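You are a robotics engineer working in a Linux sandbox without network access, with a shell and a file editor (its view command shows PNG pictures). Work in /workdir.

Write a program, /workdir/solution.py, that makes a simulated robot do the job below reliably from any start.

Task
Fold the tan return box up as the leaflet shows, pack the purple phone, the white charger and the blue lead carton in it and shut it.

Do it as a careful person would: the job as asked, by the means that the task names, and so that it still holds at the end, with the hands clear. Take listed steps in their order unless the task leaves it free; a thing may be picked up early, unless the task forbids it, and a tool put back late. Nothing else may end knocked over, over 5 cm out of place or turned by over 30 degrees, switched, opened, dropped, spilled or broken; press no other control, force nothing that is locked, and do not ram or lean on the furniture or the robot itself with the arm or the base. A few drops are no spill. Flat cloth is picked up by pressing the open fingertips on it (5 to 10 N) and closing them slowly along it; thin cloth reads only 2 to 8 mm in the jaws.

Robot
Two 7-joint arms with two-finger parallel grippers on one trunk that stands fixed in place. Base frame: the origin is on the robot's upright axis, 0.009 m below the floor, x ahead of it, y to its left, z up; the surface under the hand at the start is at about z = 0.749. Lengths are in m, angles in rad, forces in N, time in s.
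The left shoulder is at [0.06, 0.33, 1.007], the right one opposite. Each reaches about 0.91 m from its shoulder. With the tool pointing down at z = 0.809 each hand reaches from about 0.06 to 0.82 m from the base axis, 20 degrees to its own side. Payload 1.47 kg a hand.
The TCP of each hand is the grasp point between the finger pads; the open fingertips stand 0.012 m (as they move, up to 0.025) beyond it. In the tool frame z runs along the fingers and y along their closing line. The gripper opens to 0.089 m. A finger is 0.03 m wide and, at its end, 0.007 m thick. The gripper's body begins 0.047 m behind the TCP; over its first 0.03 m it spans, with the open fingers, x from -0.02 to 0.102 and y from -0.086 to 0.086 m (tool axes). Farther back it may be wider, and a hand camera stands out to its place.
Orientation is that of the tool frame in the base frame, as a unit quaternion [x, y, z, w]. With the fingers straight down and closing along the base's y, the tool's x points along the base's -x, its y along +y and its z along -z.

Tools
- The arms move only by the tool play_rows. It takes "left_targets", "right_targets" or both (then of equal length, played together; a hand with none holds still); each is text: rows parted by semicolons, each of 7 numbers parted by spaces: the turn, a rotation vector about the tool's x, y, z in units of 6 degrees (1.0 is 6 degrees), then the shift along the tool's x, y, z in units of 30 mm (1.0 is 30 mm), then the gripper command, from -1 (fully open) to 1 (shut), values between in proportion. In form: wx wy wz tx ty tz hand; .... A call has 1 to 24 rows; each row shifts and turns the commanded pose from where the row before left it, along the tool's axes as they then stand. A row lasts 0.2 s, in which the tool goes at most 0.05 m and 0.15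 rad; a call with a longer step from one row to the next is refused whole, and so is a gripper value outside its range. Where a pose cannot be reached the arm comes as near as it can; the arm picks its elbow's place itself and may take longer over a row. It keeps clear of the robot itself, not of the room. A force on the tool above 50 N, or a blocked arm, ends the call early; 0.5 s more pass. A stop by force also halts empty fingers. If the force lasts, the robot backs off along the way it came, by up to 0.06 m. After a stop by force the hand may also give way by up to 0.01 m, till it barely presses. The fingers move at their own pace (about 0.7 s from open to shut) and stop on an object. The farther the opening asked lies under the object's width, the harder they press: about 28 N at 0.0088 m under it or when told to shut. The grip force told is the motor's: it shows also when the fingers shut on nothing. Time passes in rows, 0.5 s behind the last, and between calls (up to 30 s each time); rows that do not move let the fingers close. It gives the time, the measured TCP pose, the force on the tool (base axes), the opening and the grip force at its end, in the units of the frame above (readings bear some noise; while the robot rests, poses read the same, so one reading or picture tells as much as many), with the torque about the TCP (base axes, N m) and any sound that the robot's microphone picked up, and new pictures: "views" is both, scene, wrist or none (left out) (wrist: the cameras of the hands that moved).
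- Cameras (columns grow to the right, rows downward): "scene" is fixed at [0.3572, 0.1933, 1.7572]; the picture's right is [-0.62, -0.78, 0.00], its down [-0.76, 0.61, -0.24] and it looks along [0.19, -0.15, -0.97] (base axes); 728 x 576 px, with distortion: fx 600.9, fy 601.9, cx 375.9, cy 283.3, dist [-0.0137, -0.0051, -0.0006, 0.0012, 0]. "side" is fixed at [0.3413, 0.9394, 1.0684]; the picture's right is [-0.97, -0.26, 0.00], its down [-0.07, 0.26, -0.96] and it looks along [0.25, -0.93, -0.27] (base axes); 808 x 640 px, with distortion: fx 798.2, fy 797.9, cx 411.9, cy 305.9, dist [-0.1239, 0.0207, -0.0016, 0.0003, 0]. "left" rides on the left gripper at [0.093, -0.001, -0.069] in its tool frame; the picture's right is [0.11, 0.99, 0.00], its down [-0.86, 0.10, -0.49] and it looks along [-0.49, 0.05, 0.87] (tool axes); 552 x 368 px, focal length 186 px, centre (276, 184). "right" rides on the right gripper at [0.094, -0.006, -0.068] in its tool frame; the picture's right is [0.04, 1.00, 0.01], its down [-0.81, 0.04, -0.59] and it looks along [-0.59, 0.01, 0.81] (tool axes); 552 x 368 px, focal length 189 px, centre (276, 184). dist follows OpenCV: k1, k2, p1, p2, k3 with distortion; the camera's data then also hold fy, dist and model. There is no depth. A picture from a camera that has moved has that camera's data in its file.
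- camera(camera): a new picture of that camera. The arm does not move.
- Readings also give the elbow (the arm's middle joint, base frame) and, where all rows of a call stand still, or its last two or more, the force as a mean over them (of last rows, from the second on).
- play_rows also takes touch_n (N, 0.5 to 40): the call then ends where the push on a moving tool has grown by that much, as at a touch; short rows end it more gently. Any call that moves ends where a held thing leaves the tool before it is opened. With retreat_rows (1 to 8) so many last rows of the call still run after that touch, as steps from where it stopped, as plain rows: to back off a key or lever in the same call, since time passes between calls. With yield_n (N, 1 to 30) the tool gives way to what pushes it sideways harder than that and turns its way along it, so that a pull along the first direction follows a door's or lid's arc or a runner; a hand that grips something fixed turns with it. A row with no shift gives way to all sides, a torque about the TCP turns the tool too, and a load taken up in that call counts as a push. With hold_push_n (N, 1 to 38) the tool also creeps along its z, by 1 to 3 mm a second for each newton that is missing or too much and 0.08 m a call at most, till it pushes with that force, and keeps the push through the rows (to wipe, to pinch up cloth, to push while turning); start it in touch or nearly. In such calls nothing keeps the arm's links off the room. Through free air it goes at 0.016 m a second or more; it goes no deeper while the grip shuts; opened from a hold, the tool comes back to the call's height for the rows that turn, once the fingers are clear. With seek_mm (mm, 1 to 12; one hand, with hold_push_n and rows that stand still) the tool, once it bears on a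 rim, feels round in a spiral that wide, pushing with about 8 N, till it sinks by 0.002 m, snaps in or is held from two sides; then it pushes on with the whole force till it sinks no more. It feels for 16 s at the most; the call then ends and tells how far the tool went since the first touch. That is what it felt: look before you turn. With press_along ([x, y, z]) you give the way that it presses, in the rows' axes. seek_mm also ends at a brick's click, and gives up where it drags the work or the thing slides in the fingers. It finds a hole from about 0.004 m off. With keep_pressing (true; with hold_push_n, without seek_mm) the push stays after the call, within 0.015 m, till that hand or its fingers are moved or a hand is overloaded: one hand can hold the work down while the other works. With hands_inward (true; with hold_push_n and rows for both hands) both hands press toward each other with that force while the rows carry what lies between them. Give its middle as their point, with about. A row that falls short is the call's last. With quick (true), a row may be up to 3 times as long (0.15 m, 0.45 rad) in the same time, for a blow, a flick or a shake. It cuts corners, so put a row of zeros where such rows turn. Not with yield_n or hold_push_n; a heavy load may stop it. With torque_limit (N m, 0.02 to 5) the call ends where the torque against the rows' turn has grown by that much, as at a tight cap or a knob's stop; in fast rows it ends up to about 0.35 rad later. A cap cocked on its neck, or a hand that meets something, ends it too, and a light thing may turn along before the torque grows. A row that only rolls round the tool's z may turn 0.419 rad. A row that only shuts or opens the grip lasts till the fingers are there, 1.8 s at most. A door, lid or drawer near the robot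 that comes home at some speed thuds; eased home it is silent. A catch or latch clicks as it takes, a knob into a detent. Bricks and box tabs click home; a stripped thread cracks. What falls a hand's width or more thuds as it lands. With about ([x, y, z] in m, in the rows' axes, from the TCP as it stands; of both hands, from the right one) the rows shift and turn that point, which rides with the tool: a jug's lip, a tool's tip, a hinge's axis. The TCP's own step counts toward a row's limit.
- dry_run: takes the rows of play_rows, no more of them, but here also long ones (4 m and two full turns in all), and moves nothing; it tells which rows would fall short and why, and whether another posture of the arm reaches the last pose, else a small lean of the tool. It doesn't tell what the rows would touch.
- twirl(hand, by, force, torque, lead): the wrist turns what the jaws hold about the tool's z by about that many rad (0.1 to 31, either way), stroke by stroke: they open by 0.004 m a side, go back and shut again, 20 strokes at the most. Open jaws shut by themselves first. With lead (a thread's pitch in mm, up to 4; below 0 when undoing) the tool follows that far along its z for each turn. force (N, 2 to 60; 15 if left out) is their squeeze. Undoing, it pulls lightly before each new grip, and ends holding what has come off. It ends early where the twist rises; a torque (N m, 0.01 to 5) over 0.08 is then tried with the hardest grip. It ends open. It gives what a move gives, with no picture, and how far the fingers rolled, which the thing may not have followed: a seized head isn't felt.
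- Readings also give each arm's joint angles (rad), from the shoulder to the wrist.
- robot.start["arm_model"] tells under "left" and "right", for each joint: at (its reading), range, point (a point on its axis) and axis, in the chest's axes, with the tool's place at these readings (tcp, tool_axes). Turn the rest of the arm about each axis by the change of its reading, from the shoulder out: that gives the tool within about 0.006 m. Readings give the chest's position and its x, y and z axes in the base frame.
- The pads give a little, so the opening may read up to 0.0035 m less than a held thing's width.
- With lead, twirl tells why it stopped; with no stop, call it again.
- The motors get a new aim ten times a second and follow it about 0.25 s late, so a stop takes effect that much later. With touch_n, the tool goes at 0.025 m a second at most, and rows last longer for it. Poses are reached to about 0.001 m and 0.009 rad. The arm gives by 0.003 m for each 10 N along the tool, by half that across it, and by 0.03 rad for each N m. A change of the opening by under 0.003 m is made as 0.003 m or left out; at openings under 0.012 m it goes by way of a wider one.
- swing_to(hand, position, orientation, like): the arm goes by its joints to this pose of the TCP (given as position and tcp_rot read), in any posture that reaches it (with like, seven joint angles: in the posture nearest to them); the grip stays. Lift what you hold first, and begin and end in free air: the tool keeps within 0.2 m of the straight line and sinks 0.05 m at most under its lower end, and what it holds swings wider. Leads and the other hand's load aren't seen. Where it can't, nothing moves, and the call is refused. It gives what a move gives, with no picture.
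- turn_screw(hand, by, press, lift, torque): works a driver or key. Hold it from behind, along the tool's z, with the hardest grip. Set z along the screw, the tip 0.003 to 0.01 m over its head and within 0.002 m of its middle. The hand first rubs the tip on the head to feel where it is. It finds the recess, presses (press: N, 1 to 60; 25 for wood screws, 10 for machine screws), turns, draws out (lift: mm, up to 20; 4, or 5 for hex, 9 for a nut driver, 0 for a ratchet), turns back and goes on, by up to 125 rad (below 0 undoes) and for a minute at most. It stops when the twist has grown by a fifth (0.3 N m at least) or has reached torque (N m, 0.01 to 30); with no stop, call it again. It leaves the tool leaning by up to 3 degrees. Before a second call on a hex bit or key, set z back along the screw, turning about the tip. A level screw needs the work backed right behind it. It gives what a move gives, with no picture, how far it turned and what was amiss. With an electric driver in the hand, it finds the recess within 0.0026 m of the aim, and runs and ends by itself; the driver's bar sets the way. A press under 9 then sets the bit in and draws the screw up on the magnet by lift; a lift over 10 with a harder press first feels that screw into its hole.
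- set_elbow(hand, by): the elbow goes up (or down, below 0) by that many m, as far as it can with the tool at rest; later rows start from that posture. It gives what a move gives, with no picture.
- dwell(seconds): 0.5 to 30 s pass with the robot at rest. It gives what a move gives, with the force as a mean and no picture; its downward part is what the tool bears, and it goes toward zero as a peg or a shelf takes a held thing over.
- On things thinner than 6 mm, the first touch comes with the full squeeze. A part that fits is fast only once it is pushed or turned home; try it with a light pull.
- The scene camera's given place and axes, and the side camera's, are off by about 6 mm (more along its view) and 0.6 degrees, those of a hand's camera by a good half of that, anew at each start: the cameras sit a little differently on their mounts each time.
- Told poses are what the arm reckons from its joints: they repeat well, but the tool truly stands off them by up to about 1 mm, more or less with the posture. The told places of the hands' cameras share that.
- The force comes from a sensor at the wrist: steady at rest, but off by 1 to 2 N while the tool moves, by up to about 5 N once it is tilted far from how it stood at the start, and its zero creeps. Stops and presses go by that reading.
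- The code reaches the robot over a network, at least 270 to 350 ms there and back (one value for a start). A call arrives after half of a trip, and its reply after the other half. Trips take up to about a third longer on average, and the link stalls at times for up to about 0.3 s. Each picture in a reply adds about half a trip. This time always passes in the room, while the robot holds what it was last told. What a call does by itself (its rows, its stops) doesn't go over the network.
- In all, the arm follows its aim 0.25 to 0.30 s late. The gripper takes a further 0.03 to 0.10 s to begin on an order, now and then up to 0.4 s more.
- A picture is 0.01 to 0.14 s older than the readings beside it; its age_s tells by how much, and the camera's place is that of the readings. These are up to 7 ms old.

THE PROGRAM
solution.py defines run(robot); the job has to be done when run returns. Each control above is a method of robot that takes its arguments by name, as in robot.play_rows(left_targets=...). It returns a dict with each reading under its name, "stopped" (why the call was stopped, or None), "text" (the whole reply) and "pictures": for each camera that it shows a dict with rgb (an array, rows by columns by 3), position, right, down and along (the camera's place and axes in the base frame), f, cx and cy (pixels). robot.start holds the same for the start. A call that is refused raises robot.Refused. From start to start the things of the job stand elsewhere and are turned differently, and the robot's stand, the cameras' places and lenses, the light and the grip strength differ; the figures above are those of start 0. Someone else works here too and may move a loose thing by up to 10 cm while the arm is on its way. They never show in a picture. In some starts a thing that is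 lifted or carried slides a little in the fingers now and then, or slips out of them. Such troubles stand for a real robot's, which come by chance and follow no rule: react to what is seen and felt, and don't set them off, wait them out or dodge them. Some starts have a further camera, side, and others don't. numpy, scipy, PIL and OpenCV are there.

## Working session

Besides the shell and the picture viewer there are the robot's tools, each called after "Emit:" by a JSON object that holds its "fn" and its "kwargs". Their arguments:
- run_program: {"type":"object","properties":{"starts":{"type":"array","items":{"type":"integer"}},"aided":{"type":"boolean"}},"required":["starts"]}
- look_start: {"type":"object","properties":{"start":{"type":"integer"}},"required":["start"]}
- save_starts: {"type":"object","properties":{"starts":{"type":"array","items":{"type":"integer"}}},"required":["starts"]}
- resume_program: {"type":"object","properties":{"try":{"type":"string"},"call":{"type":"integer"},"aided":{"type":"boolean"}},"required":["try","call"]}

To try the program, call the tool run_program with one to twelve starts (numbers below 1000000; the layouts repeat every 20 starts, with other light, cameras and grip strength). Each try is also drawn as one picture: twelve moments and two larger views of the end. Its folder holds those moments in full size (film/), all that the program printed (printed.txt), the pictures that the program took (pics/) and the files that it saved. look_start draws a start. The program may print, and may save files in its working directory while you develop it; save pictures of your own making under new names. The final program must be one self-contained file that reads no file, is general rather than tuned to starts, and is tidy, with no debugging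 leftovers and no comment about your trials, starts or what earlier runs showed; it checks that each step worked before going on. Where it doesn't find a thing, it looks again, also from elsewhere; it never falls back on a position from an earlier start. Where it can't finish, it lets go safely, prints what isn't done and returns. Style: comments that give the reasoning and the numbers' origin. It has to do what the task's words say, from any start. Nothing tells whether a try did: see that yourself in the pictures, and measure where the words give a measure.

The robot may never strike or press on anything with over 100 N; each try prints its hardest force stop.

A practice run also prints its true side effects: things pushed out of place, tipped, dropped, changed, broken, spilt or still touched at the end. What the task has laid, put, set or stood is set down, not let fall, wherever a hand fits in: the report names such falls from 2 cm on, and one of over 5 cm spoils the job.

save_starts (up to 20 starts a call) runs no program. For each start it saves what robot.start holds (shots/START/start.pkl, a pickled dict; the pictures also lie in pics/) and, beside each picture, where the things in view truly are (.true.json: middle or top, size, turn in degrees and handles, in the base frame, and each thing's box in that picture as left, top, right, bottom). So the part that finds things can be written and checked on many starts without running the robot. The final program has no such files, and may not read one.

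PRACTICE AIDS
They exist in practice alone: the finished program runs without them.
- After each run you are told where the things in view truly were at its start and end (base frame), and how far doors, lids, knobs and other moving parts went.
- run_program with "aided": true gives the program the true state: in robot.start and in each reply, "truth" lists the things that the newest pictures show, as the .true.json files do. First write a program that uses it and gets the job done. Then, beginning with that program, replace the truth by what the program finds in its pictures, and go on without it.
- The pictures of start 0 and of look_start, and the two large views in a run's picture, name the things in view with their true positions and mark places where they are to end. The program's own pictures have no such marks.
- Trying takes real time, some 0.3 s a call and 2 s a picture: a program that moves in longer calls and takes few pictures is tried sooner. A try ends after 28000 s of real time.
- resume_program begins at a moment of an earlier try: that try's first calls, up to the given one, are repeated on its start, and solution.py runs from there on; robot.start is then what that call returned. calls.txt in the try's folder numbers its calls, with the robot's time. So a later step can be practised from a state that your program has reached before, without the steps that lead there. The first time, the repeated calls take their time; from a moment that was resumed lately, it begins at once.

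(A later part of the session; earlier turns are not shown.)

Emit:
{"fn": "run_program", "kwargs": {"starts": [31,39,8,10,14,26], "aided": true}}

```text
start 31: the program ran to its end; ended at 653 s after 297 calls; force stops 0; side effects: none; picture: runs/076_start31/film.png
truly, at the start (base frame, m): tan return box middle [0.473, 0.206, 0.745], turned 13.0 degrees; purple phone middle [0.617, -0.159, 0.779], turned 81.0 degrees; tan return box inside top [0.472, 0.208, 0.746], turned 13.0 degrees; white charger middle [0.684, -0.137, 0.761], turned 49.0 degrees; blue lead carton middle [0.765, -0.123, 0.759], turned 51.0 degrees; tan return box left side middle [0.362, 0.181, 0.745], turned to 0.0 degrees (shut 90.0, open 0.0); tan return box front wall middle [0.493, 0.115, 0.745], turned to -0.0 degrees (shut 90.0, open 0.0); tan return box left front ear middle [0.383, 0.089, 0.745], turned to 0.0 degrees (shut 90.0, open 0.0); tan return box wall top middle [0.498, 0.093, 0.745], turned to 0.0 degrees (shut 90.0, open 0.0); tan return box inner wall middle [0.502, 0.072, 0.745], turned to 0.0 degrees (shut 90.0, open 0.0); tan return box back wall middle [0.452, 0.297, 0.745], turned to -0.0 degrees (shut 90.0, open 0.0); tan return box left back ear middle [0.342, 0.272, 0.745], turned to 0.0 degrees (shut 90.0, open 0.0); tan return box right side middle [0.583, 0.23, 0.745], turned to 0.0 degrees (shut 90.0, open 0.0); tan return box right front ear middle [0.603, 0.138, 0.745], turned to 0.0 degrees (shut 90.0, open 0.0); red job board middle [0.69, -0.156, 0.757], turned 95.0 degrees; tan return box right back ear middle [0.563, 0.321, 0.745], turned to 0.0 degrees (shut 90.0, open 0.0)
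truly, at the end (base frame, m): tan return box middle [0.438, 0.131, 0.745], turned 10.0 degrees; purple phone middle [0.617, -0.159, 0.779], turned 81.0 degrees; tan return box inside top [0.438, 0.133, 0.746], turned 10.0 degrees; white charger middle [0.684, -0.137, 0.761], turned 49.0 degrees; blue lead carton middle [0.765, -0.123, 0.759], turned 51.0 degrees; tan return box lid flap middle [0.4, 0.353, 0.861], turned to 3.5 degrees (shut 90.0, open 0.0); tan return box lid middle [0.411, 0.288, 0.81], turned to 0.1 degrees (shut 90.0, open 0.0); tan return box left lid wing middle [0.326, 0.267, 0.823], turned to 98.0 degrees (shut 90.0, open 0.0); tan return box right lid wing middle [0.498, 0.297, 0.823], turned to 98.3 degrees (shut 90.0, open 0.0); tan return box wall top middle [0.45, 0.061, 0.783], turned to 86.9 degrees (shut 90.0, open 0.0); tan return box front wall middle [0.451, 0.058, 0.764], turned to 89.2 degrees (shut 90.0, open 0.0); tan return box inner wall middle [0.45, 0.065, 0.765], turned to 92.0 degrees (shut 90.0, open 0.0); tan return box left front ear middle [0.381, 0.049, 0.764], turned to 89.5 degrees (shut 90.0, open 0.0); tan return box right front ear middle [0.52, 0.073, 0.764], turned to 89.4 degrees (shut 90.0, open 0.0); tan return box back wall middle [0.423, 0.219, 0.757], turned to 37.2 degrees (shut 90.0, open 0.0); tan return box left back ear middle [0.354, 0.19, 0.764], turned to 85.3 degrees (shut 90.0, open 0.0)
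truly, parts that move: tan return box left side turns from 90 (shut) to 0 (open) degrees: 0 at the start, 0 to 159.1 on the way, 88.9 at the end; tan return box front wall turns from 90 (shut) to 0 (open) degrees: -0 at the start, -0 to 90.9 on the way, 89.2 at the end; tan return box left front ear turns from 90 (shut) to 0 (open) degrees: 0 at the start, -73.9 to 150 on the way, 89.5 at the end; tan return box wall top turns from 90 (shut) to 0 (open) degrees: 0 at the start, -0.1 to 98.5 on the way, 86.9 at the end; tan return box inner wall turns from 90 (shut) to 0 (open) degrees: 0 at the start, 0 to 107.8 on the way, 92 at the end; tan return box back wall turns from 90 (shut) to 0 (open) degrees: -0 at the start, -0.1 to 88.6 on the way, 37.2 at the end; tan return box left back ear turns from 90 (shut) to 0 (open) degrees: 0 at the start, -73.9 to 150 on the way, 85.3 at the end; tan return box right side turns from 90 (shut) to 0 (open) degrees: 0 at the start, 0 to 159.4 on the way, 88.6 at the end
  at call 240
Trying to fold the lid's left wing: the left wing stands at only 0 degrees.
  at call 258
Trying to fold the lid's left wing: the left wing stands at only 0 degrees.
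  at call 276
Trying to fold the lid's left wing: the left wing stands at only 0 degrees.
  at call 294
Trying to fold the lid's left wing: the left wing stands at only 0 degrees.
Not done: fold the lid's left wing; fold the lid's flap; pack the phone; pack the charger; pack the carton; shut the box.
time 652.8 calls 297

start 39: the program ran to its end; ended at 635 s after 294 calls; force stops 0; side effects: none; picture: runs/076_start39/film.png
truly, at the start (base frame, m): tan return box middle [0.678, 0.039, 0.746], turned 40.0 degrees; purple phone middle [0.598, -0.26, 0.779], turned -166.0 degrees; tan return box inside top [0.677, 0.04, 0.748], turned 40.0 degrees; white charger middle [0.659, -0.258, 0.762], turned 0.0 degrees; blue lead carton middle [0.737, -0.24, 0.76], turned -175.0 degrees; tan return box left lid wing middle [0.48, 0.112, 0.746], turned to 0.0 degrees (shut 90.0, open 0.0); tan return box left back ear middle [0.532, 0.036, 0.746], turned to 0.0 degrees (shut 90.0, open 0.0); tan return box lid middle [0.561, 0.177, 0.746], turned to -0.0 degrees (shut 90.0, open 0.0); tan return box lid flap middle [0.507, 0.241, 0.746], turned to 0.0 degrees (shut 90.0, open 0.0); tan return box left side middle [0.592, -0.034, 0.746], turned to 0.0 degrees (shut 90.0, open 0.0); tan return box back wall middle [0.618, 0.11, 0.746], turned to -0.0 degrees (shut 90.0, open 0.0); red job board middle [0.68, -0.244, 0.757], turned 107.0 degrees; tan return box left front ear middle [0.653, -0.106, 0.746], turned to 0.0 degrees (shut 90.0, open 0.0); tan return box right lid wing middle [0.639, 0.246, 0.746], turned to 0.0 degrees (shut 90.0, open 0.0)
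truly, at the end (base frame, m): tan return box middle [0.607, 0.089, 0.746], turned 12.0 degrees; purple phone middle [0.598, -0.26, 0.779], turned -166.0 degrees; tan return box inside top [0.606, 0.091, 0.748], turned 12.0 degrees; white charger middle [0.659, -0.258, 0.762], turned 0.0 degrees; blue lead carton middle [0.737, -0.24, 0.76], turned -175.0 degrees; tan return box lid flap middle [0.562, 0.303, 0.871], turned to 2.0 degrees (shut 90.0, open 0.0); tan return box lid middle [0.575, 0.241, 0.816], turned to 0.4 degrees (shut 90.0, open 0.0); tan return box left lid wing middle [0.473, 0.222, 0.818], turned to 0.0 degrees (shut 90.0, open 0.0); tan return box wall top middle [0.621, 0.019, 0.784], turned to 86.9 degrees (shut 90.0, open 0.0); tan return box right lid wing middle [0.67, 0.254, 0.827], turned to 64.3 degrees (shut 90.0, open 0.0); tan return box front wall middle [0.622, 0.016, 0.765], turned to 89.2 degrees (shut 90.0, open 0.0); tan return box inner wall middle [0.62, 0.023, 0.766], turned to 92.0 degrees (shut 90.0, open 0.0); tan return box left front ear middle [0.552, 0.005, 0.766], turned to 89.5 degrees (shut 90.0, open 0.0); tan return box right front ear middle [0.691, 0.034, 0.766], turned to 89.5 degrees (shut 90.0, open 0.0); red job board middle [0.68, -0.244, 0.757], turned 107.0 degrees; tan return box back wall middle [0.588, 0.176, 0.759], turned to 40.4 degrees (shut 90.0, open 0.0)
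truly, parts that move: tan return box left lid wing turns from 90 (shut) to 0 (open) degrees: 0 at the start, 0 to 0 on the way, 0 at the end; tan return box left back ear turns from 90 (shut) to 0 (open) degrees: 0 at the start, -71.4 to 148.7 on the way, 84.3 at the end; tan return box lid turns from 90 (shut) to 0 (open) degrees: -0 at the start, -1.5 to 6.8 on the way, 0.4 at the end; tan return box lid flap turns from 90 (shut) to 0 (open) degrees: 0 at the start, -23.4 to 60.5 on the way, 2 at the end; tan return box left side turns from 90 (shut) to 0 (open) degrees: 0 at the start, 0 to 158.4 on the way, 88.7 at the end; tan return box back wall turns from 90 (shut) to 0 (open) degrees: -0 at the start, -0 to 89.9 on the way, 40.4 at the end; tan return box left front ear turns from 90 (shut) to 0 (open) degrees: 0 at the start, -71.4 to 150.4 on the way, 89.5 at the end; tan return box right lid wing turns from 90 (shut) to 0 (open) degrees: 0 at the start, 0 to 121.5 on the way, 64.3 at the end
  at call 234
Trying to fold the lid's right wing: the right wing stands at only 67 degrees.
  at call 253
Trying to fold the lid's right wing: the right wing stands at only 66 degrees.
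  at call 272
Trying to fold the lid's right wing: the right wing stands at only 65 degrees.
  at call 291
Trying to fold the lid's right wing: the right wing stands at only 67 degrees.
Not done: fold the lid's right wing; fold the lid's left wing; fold the lid's flap; pack the phone; pack the charger; pack the carton; shut the box.
time 634.9 calls 294

start 8: the program ran to its end; ended at 653 s after 296 calls; force stops 0; side effects: none; picture: runs/076_start8/film.png
truly, at the start (base frame, m): tan return box middle [0.51, 0.053, 0.732], turned 29.0 degrees; purple phone middle [0.328, -0.187, 0.764], turned 171.0 degrees; tan return box inside top [0.509, 0.055, 0.734], turned 29.0 degrees; white charger middle [0.385, -0.241, 0.747], turned 22.0 degrees; blue lead carton middle [0.451, -0.296, 0.746], turned 113.0 degrees; tan return box left side middle [0.411, -0.001, 0.732], turned to 0.0 degrees (shut 90.0, open 0.0); tan return box left front ear middle [0.456, -0.084, 0.732], turned to 0.0 degrees (shut 90.0, open 0.0); tan return box front wall middle [0.555, -0.029, 0.732], turned to -0.0 degrees (shut 90.0, open 0.0); tan return box left back ear middle [0.367, 0.08, 0.732], turned to 0.0 degrees (shut 90.0, open 0.0); tan return box back wall middle [0.466, 0.135, 0.732], turned to -0.0 degrees (shut 90.0, open 0.0); tan return box wall top middle [0.566, -0.049, 0.732], turned to 0.0 degrees (shut 90.0, open 0.0); red job board middle [0.41, -0.241, 0.743], turned 44.0 degrees; tan return box inner wall middle [0.576, -0.068, 0.732], turned to 0.0 degrees (shut 90.0, open 0.0); tan return box right side middle [0.61, 0.107, 0.732], turned to 0.0 degrees (shut 90.0, open 0.0); tan return box right front ear middle [0.655, 0.024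, 0.732], turned to 0.0 degrees (shut 90.0, open 0.0); tan return box left lid wing middle [0.331, 0.165, 0.732], turned to 0.0 degrees (shut 90.0, open 0.0)
truly, at the end (base frame, m): tan return box middle [0.458, 0.022, 0.732], turned -7.0 degrees; purple phone middle [0.328, -0.187, 0.764], turned 171.0 degrees; tan return box inside top [0.458, 0.024, 0.734], turned -7.0 degrees; white charger middle [0.385, -0.241, 0.747], turned 22.0 degrees; blue lead carton middle [0.451, -0.296, 0.746], turned 113.0 degrees; tan return box lid flap middle [0.486, 0.245, 0.849], turned to 2.5 degrees (shut 90.0, open 0.0); tan return box lid middle [0.478, 0.18, 0.798], turned to 0.1 degrees (shut 90.0, open 0.0); tan return box left lid wing middle [0.39, 0.184, 0.81], turned to 98.2 degrees (shut 90.0, open 0.0); tan return box right lid wing middle [0.564, 0.162, 0.81], turned to 98.8 degrees (shut 90.0, open 0.0); tan return box wall top middle [0.449, -0.049, 0.771], turned to 85.1 degrees (shut 90.0, open 0.0); red job board middle [0.41, -0.241, 0.743], turned 44.0 degrees; tan return box front wall middle [0.448, -0.052, 0.751], turned to 89.2 degrees (shut 90.0, open 0.0); tan return box inner wall middle [0.449, -0.045, 0.752], turned to 93.7 degrees (shut 90.0, open 0.0); tan return box left front ear middle [0.378, -0.039, 0.752], turned to 89.5 degrees (shut 90.0, open 0.0); tan return box right front ear middle [0.519, -0.057, 0.752], turned to 89.4 degrees (shut 90.0, open 0.0); tan return box back wall middle [0.469, 0.111, 0.744], turned to 37.5 degrees (shut 90.0, open 0.0)
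truly, parts that move: tan return box left side turns from 90 (shut) to 0 (open) degrees: 0 at the start, 0 to 159.7 on the way, 88.6 at the end; tan return box left front ear turns from 90 (shut) to 0 (open) degrees: 0 at the start, -75.7 to 150.2 on the way, 89.5 at the end; tan return box front wall turns from 90 (shut) to 0 (open) degrees: -0 at the start, -0 to 90.7 on the way, 89.2 at the end; tan return box left back ear turns from 90 (shut) to 0 (open) degrees: 0 at the start, -75.6 to 140.5 on the way, 83.1 at the end; tan return box back wall turns from 90 (shut) to 0 (open) degrees: -0 at the start, -0.1 to 90.2 on the way, 37.5 at the end; tan return box wall top turns from 90 (shut) to 0 (open) degrees: 0 at the start, -0.1 to 98.3 on the way, 85.1 at the end; tan return box inner wall turns from 90 (shut) to 0 (open) degrees: 0 at the start, 0 to 107.7 on the way, 93.7 at the end; tan return box right side turns from 90 (shut) to 0 (open) degrees: 0 at the start, 0 to 159.4 on the way, 88.5 at the end
  at call 253
Trying to fold the lid's left wing: the left wing stands at only 36 degrees.
  at call 271
Trying to fold the lid's left wing: the left wing stands at only 0 degrees.
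  at call 282
Trying to fold the lid's left wing: the fingers missed the left wing.
  at call 293
Trying to fold the lid's left wing: the fingers missed the left wing.
Not done: fold the lid's left wing; fold the lid's flap; pack the phone; pack the charger; pack the carton; shut the box.
time 652.4 calls 296

start 10: the program ran to its end; ended at 707 s after 321 calls; force stops 0; side effects: none; picture: runs/076_start10/film.png
truly, at the start (base frame, m): tan return box middle [0.518, 0.206, 0.751], turned 23.0 degrees; purple phone middle [0.492, -0.162, 0.786], turned 26.0 degrees; tan return box inside top [0.517, 0.208, 0.753], turned 23.0 degrees; white charger middle [0.563, -0.163, 0.768], turned 151.0 degrees; blue lead carton middle [0.638, -0.205, 0.764], turned -34.0 degrees; red job board middle [0.562, -0.19, 0.763], turned 67.0 degrees; tan return box left side middle [0.414, 0.161, 0.751], turned to 0.0 degrees (shut 90.0, open 0.0); tan return box left back ear middle [0.378, 0.247, 0.751], turned to 0.0 degrees (shut 90.0, open 0.0); tan return box back wall middle [0.481, 0.292, 0.751], turned to -0.0 degrees (shut 90.0, open 0.0); tan return box left front ear middle [0.452, 0.075, 0.751], turned to 0.0 degrees (shut 90.0, open 0.0); tan return box left lid wing middle [0.35, 0.334, 0.751], turned to 0.0 degrees (shut 90.0, open 0.0); tan return box front wall middle [0.555, 0.121, 0.751], turned to -0.0 degrees (shut 90.0, open 0.0); tan return box lid middle [0.446, 0.373, 0.751], turned to 0.0 degrees (shut 90.0, open 0.0); tan return box wall top middle [0.564, 0.1, 0.751], turned to -0.0 degrees (shut 90.0, open 0.0); tan return box inner wall middle [0.573, 0.08, 0.751], turned to 0.0 degrees (shut 90.0, open 0.0); tan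 return box right side middle [0.622, 0.251, 0.751], turned to 0.0 degrees (shut 90.0, open 0.0)
truly, at the end (base frame, m): tan return box middle [0.48, 0.1, 0.751], turned 6.0 degrees; purple phone middle [0.492, -0.162, 0.786], turned 26.0 degrees; tan return box inside top [0.48, 0.102, 0.753], turned 6.0 degrees; white charger middle [0.563, -0.163, 0.768], turned 151.0 degrees; blue lead carton middle [0.638, -0.205, 0.764], turned -34.0 degrees; tan return box lid flap middle [0.458, 0.321, 0.871], turned to 2.7 degrees (shut 90.0, open 0.0); tan return box lid middle [0.465, 0.257, 0.818], turned to -0.1 degrees (shut 90.0, open 0.0); tan return box left lid wing middle [0.38, 0.242, 0.831], turned to 102.5 degrees (shut 90.0, open 0.0); tan return box wall top middle [0.487, 0.029, 0.789], turned to 88.8 degrees (shut 90.0, open 0.0); tan return box right lid wing middle [0.552, 0.259, 0.831], turned to 99.6 degrees (shut 90.0, open 0.0); tan return box front wall middle [0.488, 0.026, 0.77], turned to 89.2 degrees (shut 90.0, open 0.0); tan return box inner wall middle [0.487, 0.033, 0.771], turned to 90.1 degrees (shut 90.0, open 0.0); tan return box left front ear middle [0.417, 0.022, 0.77], turned to 89.5 degrees (shut 90.0, open 0.0); tan return box right front ear middle [0.557, 0.036, 0.77], turned to 89.5 degrees (shut 90.0, open 0.0); red job board middle [0.562, -0.19, 0.763], turned 67.0 degrees; tan return box back wall middle [0.472, 0.189, 0.763], turned to 38.8 degrees (shut 90.0, open 0.0)
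truly, parts that move: tan return box left side turns from 90 (shut) to 0 (open) degrees: 0 at the start, 0 to 158.9 on the way, 89.2 at the end; tan return box left back ear turns from 90 (shut) to 0 (open) degrees: 0 at the start, -73.2 to 150.4 on the way, 85.3 at the end; tan return box back wall turns from 90 (shut) to 0 (open) degrees: -0 at the start, -0.1 to 90 on the way, 38.8 at the end; tan return box left front ear turns from 90 (shut) to 0 (open) degrees: 0 at the start, -73.3 to 149.2 on the way, 89.5 at the end; tan return box left lid wing turns from 90 (shut) to 0 (open) degrees: 0 at the start, -0.2 to 172 on the way, 102.5 at the end; tan return box front wall turns from 90 (shut) to 0 (open) degrees: -0 at the start, -0 to 90.8 on the way, 89.2 at the end; tan return box lid turns from 90 (shut) to 0 (open) degrees: 0 at the start, -1 to 7.9 on the way, -0.1 at the end; tan return box wall top turns from 90 (shut) to 0 (open) degrees: -0 at the start, -0.1 to 98.3 on the way, 88.8 at the end
  at call 76
Trying to fold the right side up: the right side stands at only 81 degrees.
  at call 262
Trying to fold the lid's left wing: the left wing stands at only 0 degrees.
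  at call 281
Trying to fold the lid's left wing: the left wing stands at only 0 degrees.
  at call 300
Trying to fold the lid's left wing: the left wing stands at only 0 degrees.
  at call 318
Trying to fold the lid's left wing: the left wing stands at only 0 degrees.
Not done: fold the lid's left wing; fold the lid's flap; pack the phone; pack the charger; pack the carton; shut the box.
time 706.4 calls 321

start 14: the program ran to its end; ended at 697 s after 307 calls; force stops 0; side effects: none; picture: runs/076_start14/film.png
truly, at the start (base frame, m): tan return box middle [0.616, -0.061, 0.743], turned 27.0 degrees; purple phone middle [0.506, -0.399, 0.775], turned -155.0 degrees; tan return box inside top [0.616, -0.059, 0.745], turned 27.0 degrees; white charger middle [0.545, -0.356, 0.759], turned 102.0 degrees; blue lead carton middle [0.647, -0.344, 0.756], turned 66.0 degrees; tan return box left back ear middle [0.474, -0.029, 0.743], turned to 0.0 degrees (shut 90.0, open 0.0); tan return box left lid wing middle [0.441, 0.056, 0.743], turned to 0.0 degrees (shut 90.0, open 0.0); red job board middle [0.57, -0.365, 0.754], turned 112.0 degrees; tan return box left side middle [0.515, -0.112, 0.743], turned to 0.0 degrees (shut 90.0, open 0.0); tan return box back wall middle [0.574, 0.022, 0.743], turned to -0.0 degrees (shut 90.0, open 0.0); tan return box lid middle [0.535, 0.101, 0.743], turned to -0.0 degrees (shut 90.0, open 0.0); tan return box left front ear middle [0.558, -0.196, 0.743], turned to 0.0 degrees (shut 90.0, open 0.0); tan return box lid flap middle [0.497, 0.175, 0.743], turned to 0.0 degrees (shut 90.0, open 0.0); tan return box right back ear middle [0.675, 0.072, 0.743], turned to 0.0 degrees (shut 90.0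, open 0.0); tan return box right lid wing middle [0.626, 0.15, 0.743], turned to 0.0 degrees (shut 90.0, open 0.0); tan return box front wall middle [0.659, -0.144, 0.743], turned to -0.0 degrees (shut 90.0, open 0.0)
truly, at the end (base frame, m): tan return box middle [0.554, 0.055, 0.743], turned -21.0 degrees; purple phone middle [0.506, -0.399, 0.775], turned -155.0 degrees; tan return box inside top [0.555, 0.057, 0.745], turned -21.0 degrees; white charger middle [0.545, -0.356, 0.759], turned 102.0 degrees; blue lead carton middle [0.647, -0.344, 0.756], turned 66.0 degrees; tan return box lid flap middle [0.63, 0.254, 0.874], turned to 2.5 degrees (shut 90.0, open 0.0); tan return box lid middle [0.609, 0.198, 0.816], turned to 0.5 degrees (shut 90.0, open 0.0); tan return box left lid wing middle [0.524, 0.222, 0.828], turned to 95.1 degrees (shut 90.0, open 0.0); tan return box right lid wing middle [0.687, 0.16, 0.828], turned to 102.6 degrees (shut 90.0, open 0.0); tan return box wall top middle [0.529, -0.011, 0.781], turned to 87.3 degrees (shut 90.0, open 0.0); tan return box front wall middle [0.527, -0.014, 0.762], turned to 89.2 degrees (shut 90.0, open 0.0); tan return box inner wall middle [0.53, -0.007, 0.763], turned to 91.6 degrees (shut 90.0, open 0.0); tan return box left front ear middle [0.462, 0.014, 0.763], turned to 89.5 degrees (shut 90.0, open 0.0); tan return box right front ear middle [0.595, -0.036, 0.763], turned to 89.5 degrees (shut 90.0, open 0.0); tan return box back wall middle [0.586, 0.138, 0.756], turned to 42.6 degrees (shut 90.0, open 0.0); tan return box left back ear middle [0.512, 0.149, 0.762], turned to 84.1 degrees (shut 90.0, open 0.0)
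truly, parts that move: tan return box left back ear turns from 90 (shut) to 0 (open) degrees: 0 at the start, -71 to 147.1 on the way, 84.1 at the end; tan return box left lid wing turns from 90 (shut) to 0 (open) degrees: 0 at the start, 0 to 163.7 on the way, 95.1 at the end; tan return box left side turns from 90 (shut) to 0 (open) degrees: 0 at the start, 0 to 158.2 on the way, 88.7 at the end; tan return box back wall turns from 90 (shut) to 0 (open) degrees: -0 at the start, -0.1 to 90.4 on the way, 42.6 at the end; tan return box lid turns from 90 (shut) to 0 (open) degrees: -0 at the start, -1.5 to 7.4 on the way, 0.5 at the end; tan return box left front ear turns from 90 (shut) to 0 (open) degrees: 0 at the start, -71 to 150.1 on the way, 89.5 at the end; tan return box lid flap turns from 90 (shut) to 0 (open) degrees: 0 at the start, -24.5 to 54.2 on the way, 2.5 at the end; tan return box right back ear turns from 90 (shut) to 0 (open) degrees: 0 at the start, -75.1 to 149.6 on the way, 84.5 at the end
  at call 248
Trying to fold the lid's left wing: the left wing stands at only 39 degrees.
  at call 266
Trying to fold the lid's left wing: the left wing stands at only 0 degrees.
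  at call 285
Trying to fold the lid's left wing: the left wing stands at only 0 degrees.
  at call 304
Trying to fold the lid's left wing: the left wing stands at only 0 degrees.
Not done: fold the lid's left wing; fold the lid's flap; pack the phone; pack the charger; pack the carton; shut the box.
time 697.0 calls 307

start 26: the program ran to its end; ended at 658 s after 304 calls; force stops 0; side effects: none; picture: runs/076_start26/film.png
truly, at the start (base frame, m): tan return box middle [0.503, 0.136, 0.735], turned 34.0 degrees; purple phone middle [0.696, -0.185, 0.77], turned -165.0 degrees; tan return box inside top [0.502, 0.137, 0.736], turned 34.0 degrees; white charger middle [0.616, -0.252, 0.751], turned -63.0 degrees; blue lead carton middle [0.548, -0.313, 0.748], turned 2.0 degrees; tan return box left side middle [0.409, 0.072, 0.735], turned to 0.0 degrees (shut 90.0, open 0.0); tan return box back wall middle [0.45, 0.213, 0.735], turned to -0.0 degrees (shut 90.0, open 0.0); tan return box left back ear middle [0.357, 0.149, 0.735], turned to 0.0 degrees (shut 90.0, open 0.0); tan return box front wall middle [0.555, 0.059, 0.735], turned to -0.0 degrees (shut 90.0, open 0.0); tan return box left front ear middle [0.463, -0.005, 0.735], turned to 0.0 degrees (shut 90.0, open 0.0); tan return box wall top middle [0.568, 0.041, 0.735], turned to -0.0 degrees (shut 90.0, open 0.0); tan return box lid middle [0.401, 0.286, 0.735], turned to -0.0 degrees (shut 90.0, open 0.0); tan return box left lid wing middle [0.314, 0.229, 0.735], turned to 0.0 degrees (shut 90.0, open 0.0); tan return box right side middle [0.596, 0.2, 0.735], turned to 0.0 degrees (shut 90.0, open 0.0); tan return box inner wall middle [0.58, 0.022, 0.735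], turned to 0.0 degrees (shut 90.0, open 0.0); tan return box right back ear middle [0.544, 0.276, 0.735], turned to 0.0 degrees (shut 90.0, open 0.0)
truly, at the end (base frame, m): tan return box middle [0.466, 0.023, 0.735], turned 4.0 degrees; purple phone middle [0.696, -0.185, 0.77], turned -165.0 degrees; tan return box inside top [0.466, 0.025, 0.736], turned 4.0 degrees; white charger middle [0.616, -0.252, 0.751], turned -63.0 degrees; blue lead carton middle [0.548, -0.313, 0.748], turned 2.0 degrees; tan return box lid flap middle [0.452, 0.245, 0.855], turned to 3.1 degrees (shut 90.0, open 0.0); tan return box lid middle [0.456, 0.18, 0.802], turned to 0.2 degrees (shut 90.0, open 0.0); tan return box left lid wing middle [0.352, 0.176, 0.803], turned to 0.2 degrees (shut 90.0, open 0.0); tan return box wall top middle [0.47, -0.048, 0.773], turned to 87.0 degrees (shut 90.0, open 0.0); tan return box right lid wing middle [0.544, 0.179, 0.814], turned to 98.2 degrees (shut 90.0, open 0.0); tan return box front wall middle [0.471, -0.051, 0.754], turned to 89.2 degrees (shut 90.0, open 0.0); tan return box inner wall middle [0.47, -0.044, 0.755], turned to 91.9 degrees (shut 90.0, open 0.0); tan return box left front ear middle [0.4, -0.052, 0.754], turned to 89.5 degrees (shut 90.0, open 0.0); tan return box right front ear middle [0.541, -0.043, 0.754], turned to 89.5 degrees (shut 90.0, open 0.0); tan return box back wall middle [0.46, 0.112, 0.747], turned to 38.5 degrees (shut 90.0, open 0.0); tan return box left back ear middle [0.389, 0.091, 0.754], turned to 84.6 degrees (shut 90.0, open 0.0)
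truly, parts that move: tan return box left side turns from 90 (shut) to 0 (open) degrees: 0 at the start, 0 to 159 on the way, 88.9 at the end; tan return box back wall turns from 90 (shut) to 0 (open) degrees: -0 at the start, -0.1 to 89.4 on the way, 38.5 at the end; tan return box left back ear turns from 90 (shut) to 0 (open) degrees: 0 at the start, -73.3 to 148.7 on the way, 84.6 at the end; tan return box front wall turns from 90 (shut) to 0 (open) degrees: -0 at the start, -0 to 90.8 on the way, 89.2 at the end; tan return box left front ear turns from 90 (shut) to 0 (open) degrees: 0 at the start, -73.4 to 148 on the way, 89.5 at the end; tan return box wall top turns from 90 (shut) to 0 (open) degrees: -0 at the start, -0.1 to 98.3 on the way, 87 at the end; tan return box lid turns from 90 (shut) to 0 (open) degrees: -0 at the start, -1.7 to 8.7 on the way, 0.2 at the end; tan return box left lid wing turns from 90 (shut) to 0 (open) degrees: 0 at the start, 0 to 0.2 on the way, 0.2 at the end
  at call 194
Trying to raise the back wall: the flap didn't come up.
  at call 247
Trying to fold the lid's right wing: the right wing stands at only 75 degrees.
  at call 265
Trying to fold the lid's right wing: the right wing didn't lie on the lid in the grip.
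  at call 283
Trying to fold the lid's right wing: the right wing didn't lie on the lid in the grip.
  at call 301
Trying to fold the lid's right wing: the right wing didn't lie on the lid in the grip.
Not done: fold the lid's right wing; fold the lid's left wing; fold the lid's flap; pack the phone; pack the charger; pack the carton; shut the box.
time 657.4 calls 304
```

```bash
cd /workdir && ./s 76
```

```text
076_start10 706s err2.8 pinch 0 7 | 
   !!74 the right side stands at only 81 degrees
   RS86 LS88 RBE85,LBE85 RFE85,LFE84 RS85,LS88 clickclick FW89,WT89,IW90 BW43,LID-0,F9 RW149 
   !!260 the left wing stands at only 0 degrees
   
   !!279 the left wing stands at only 0 degrees
   
   !!298 the left wing stands at only 0 degrees
   
   !!316 the left wing stands at only 0 degrees
   LW102
076_start14 697s err8.7 pinch 8 9 | RS88 LS88 RBE85,LBE83 RFE85,LFE85 RS88,LS88 clickclick FW88,WT87,IW92 BW42,LID-0,F9 RW149 
   !!246 the left wing stands at only 39 degrees
   
   !!264 the left wing stands at only 0 degrees
   
   !!283 the left wing stands at only 0 degrees
   
   !!302 the left wing stands at only 0 degrees
   LW95
076_start26 657s err2.2 pinch 8 9 0 12 | RS87 LS88 RBE86,LBE85 RFE84,LFE84 RS88,LS88 clickclick FW90,WT87,IW92 
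   !!194 the flap didn't come up
   BW43,LID-0,F9 
   !!245 the right wing stands at only 75 degrees
   
   !!263 the right wing didn't lie on the lid in the grip
   
   !!281 the right wing didn't lie on the lid in the grip
   
   !!299 the right wing didn't lie on the lid in the grip
   RW98
076_start31 653s err2.0 pinch 7 7 12 | RS87 LS88 RBE85,LBE85 RFE84,LFE85 RS87,LS88 clickclick FW89,WT87,IW92 BW42,LID-0,F8 RW149 
   !!238 the left wing stands at only 0 degrees
   
   !!256 the left wing stands at only 0 degrees
   
   !!274 the left wing stands at only 0 degrees
   
   !!292 the left wing stands at only 0 degrees
   LW98
076_start39 635s err2.2 pinch 12 | RS87 LS87 RBE84,LBE84 RFE83,LFE86 RS84,LS88 clickclick FW90,WT86,IW93 BW44,LID-1,F10 
   !!232 the right wing stands at only 67 degrees
   
   !!251 the right wing stands at only 66 degrees
   
   !!270 the right wing stands at only 65 degrees
   
   !!289 the right wing stands at only 67 degrees
   RW63
076_start8 652s err1.3 pinch 6 11 | RS87 LS88 RBE86,LBE80 RFE87,LFE85 RS88,LS89 clickclick FW89,WT85,IW94 BW43,LID-0,F10 RW149 
   !!251 the left wing stands at only 36 degrees
   
   !!269 the left wing stands at only 0 degrees
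   
   !!282 the fingers missed the left wing
   
   !!293 the fingers missed the left wing
   LW98
```

```bash
cd /workdir && ./s 76 && wc -l src/*.py
```

```text
076_start10 706s err2.8 pinch 0 7 | 
   !!74 the right side stands at only 81 degrees
   RS86 LS88 RBE85,LBE85 RFE85,LFE84 RS85,LS88 clickclick FW89,WT89,IW90 BW43,LID-0,F9 RW149 
   !!260 the left wing stands at only 0 degrees
   
   !!279 the left wing stands at only 0 degrees
   
   !!298 the left wing stands at only 0 degrees
   
   !!316 the left wing stands at only 0 degrees
   LW102
076_start14 697s err8.7 pinch 8 9 | RS88 LS88 RBE85,LBE83 RFE85,LFE85 RS88,LS88 clickclick FW88,WT87,IW92 BW42,LID-0,F9 RW149 
   !!246 the left wing stands at only 39 degrees
   
   !!264 the left wing stands at only 0 degrees
   
   !!283 the left wing stands at only 0 degrees
   
   !!302 the left wing stands at only 0 degrees
   LW95
076_start26 657s err2.2 pinch 8 9 0 12 | RS87 LS88 RBE86,LBE85 RFE84,LFE84 RS88,LS88 clickclick FW90,WT87,IW92 
   !!194 the flap didn't come up
   BW43,LID-0,F9 
   !!245 the right wing stands at only 75 degrees
   
   !!263 the right wing didn't lie on the lid in the grip
   
   !!281 the right wing didn't lie on the lid in the grip
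   
   !!299 the right wing didn't lie on the lid in the grip
   RW98
076_start31 653s err2.0 pinch 7 7 12 | RS87 LS88 RBE85,LBE85 RFE84,LFE85 RS87,LS88 clickclick FW89,WT87,IW92 BW42,LID-0,F8 RW149 
   !!238 the left wing stands at only 0 degrees
   
   !!256 the left wing stands at only 0 degrees
   
   !!274 the left wing stands at only 0 degrees
   
   !!292 the left wing stands at only 0 degrees
   LW98
076_start39 635s err2.2 pinch 12 | RS87 LS87 RBE84,LBE84 RFE83,LFE86 RS84,LS88 clickclick FW90,WT86,IW93 BW44,LID-1,F10 
   !!232 the right wing stands at only 67 degrees
   
   !!251 the right wing stands at only 66 degrees
   
   !!270 the right wing stands at only 65 degrees
   
   !!289 the right wing stands at only 67 degrees
   RW63
076_start8 652s err1.3 pinch 6 11 | RS87 LS88 RBE86,LBE80 RFE87,LFE85 RS88,LS89 clickclick FW89,WT85,IW94 BW43,LID-0,F10 RW149 
   !!251 the left wing stands at only 36 degrees
   
   !!269 the left wing stands at only 0 degrees
   
   !!282 the fingers missed the left wing
   
   !!293 the fingers missed the left wing
   LW98
   188 src/1_base.py
   263 src/2_vision.py
   121 src/3_things.py
   237 src/4_arms.py
   630 src/5_fold.py
   345 src/6_pack.py
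    86 src/9_dev.py
     9 src/e1.py
    19 src/e2.py
    14 src/e3.py
    17 src/e4.py
    10 src/e5.py
    47 src/e6.py
     5 src/e7.py
  1991 total
```

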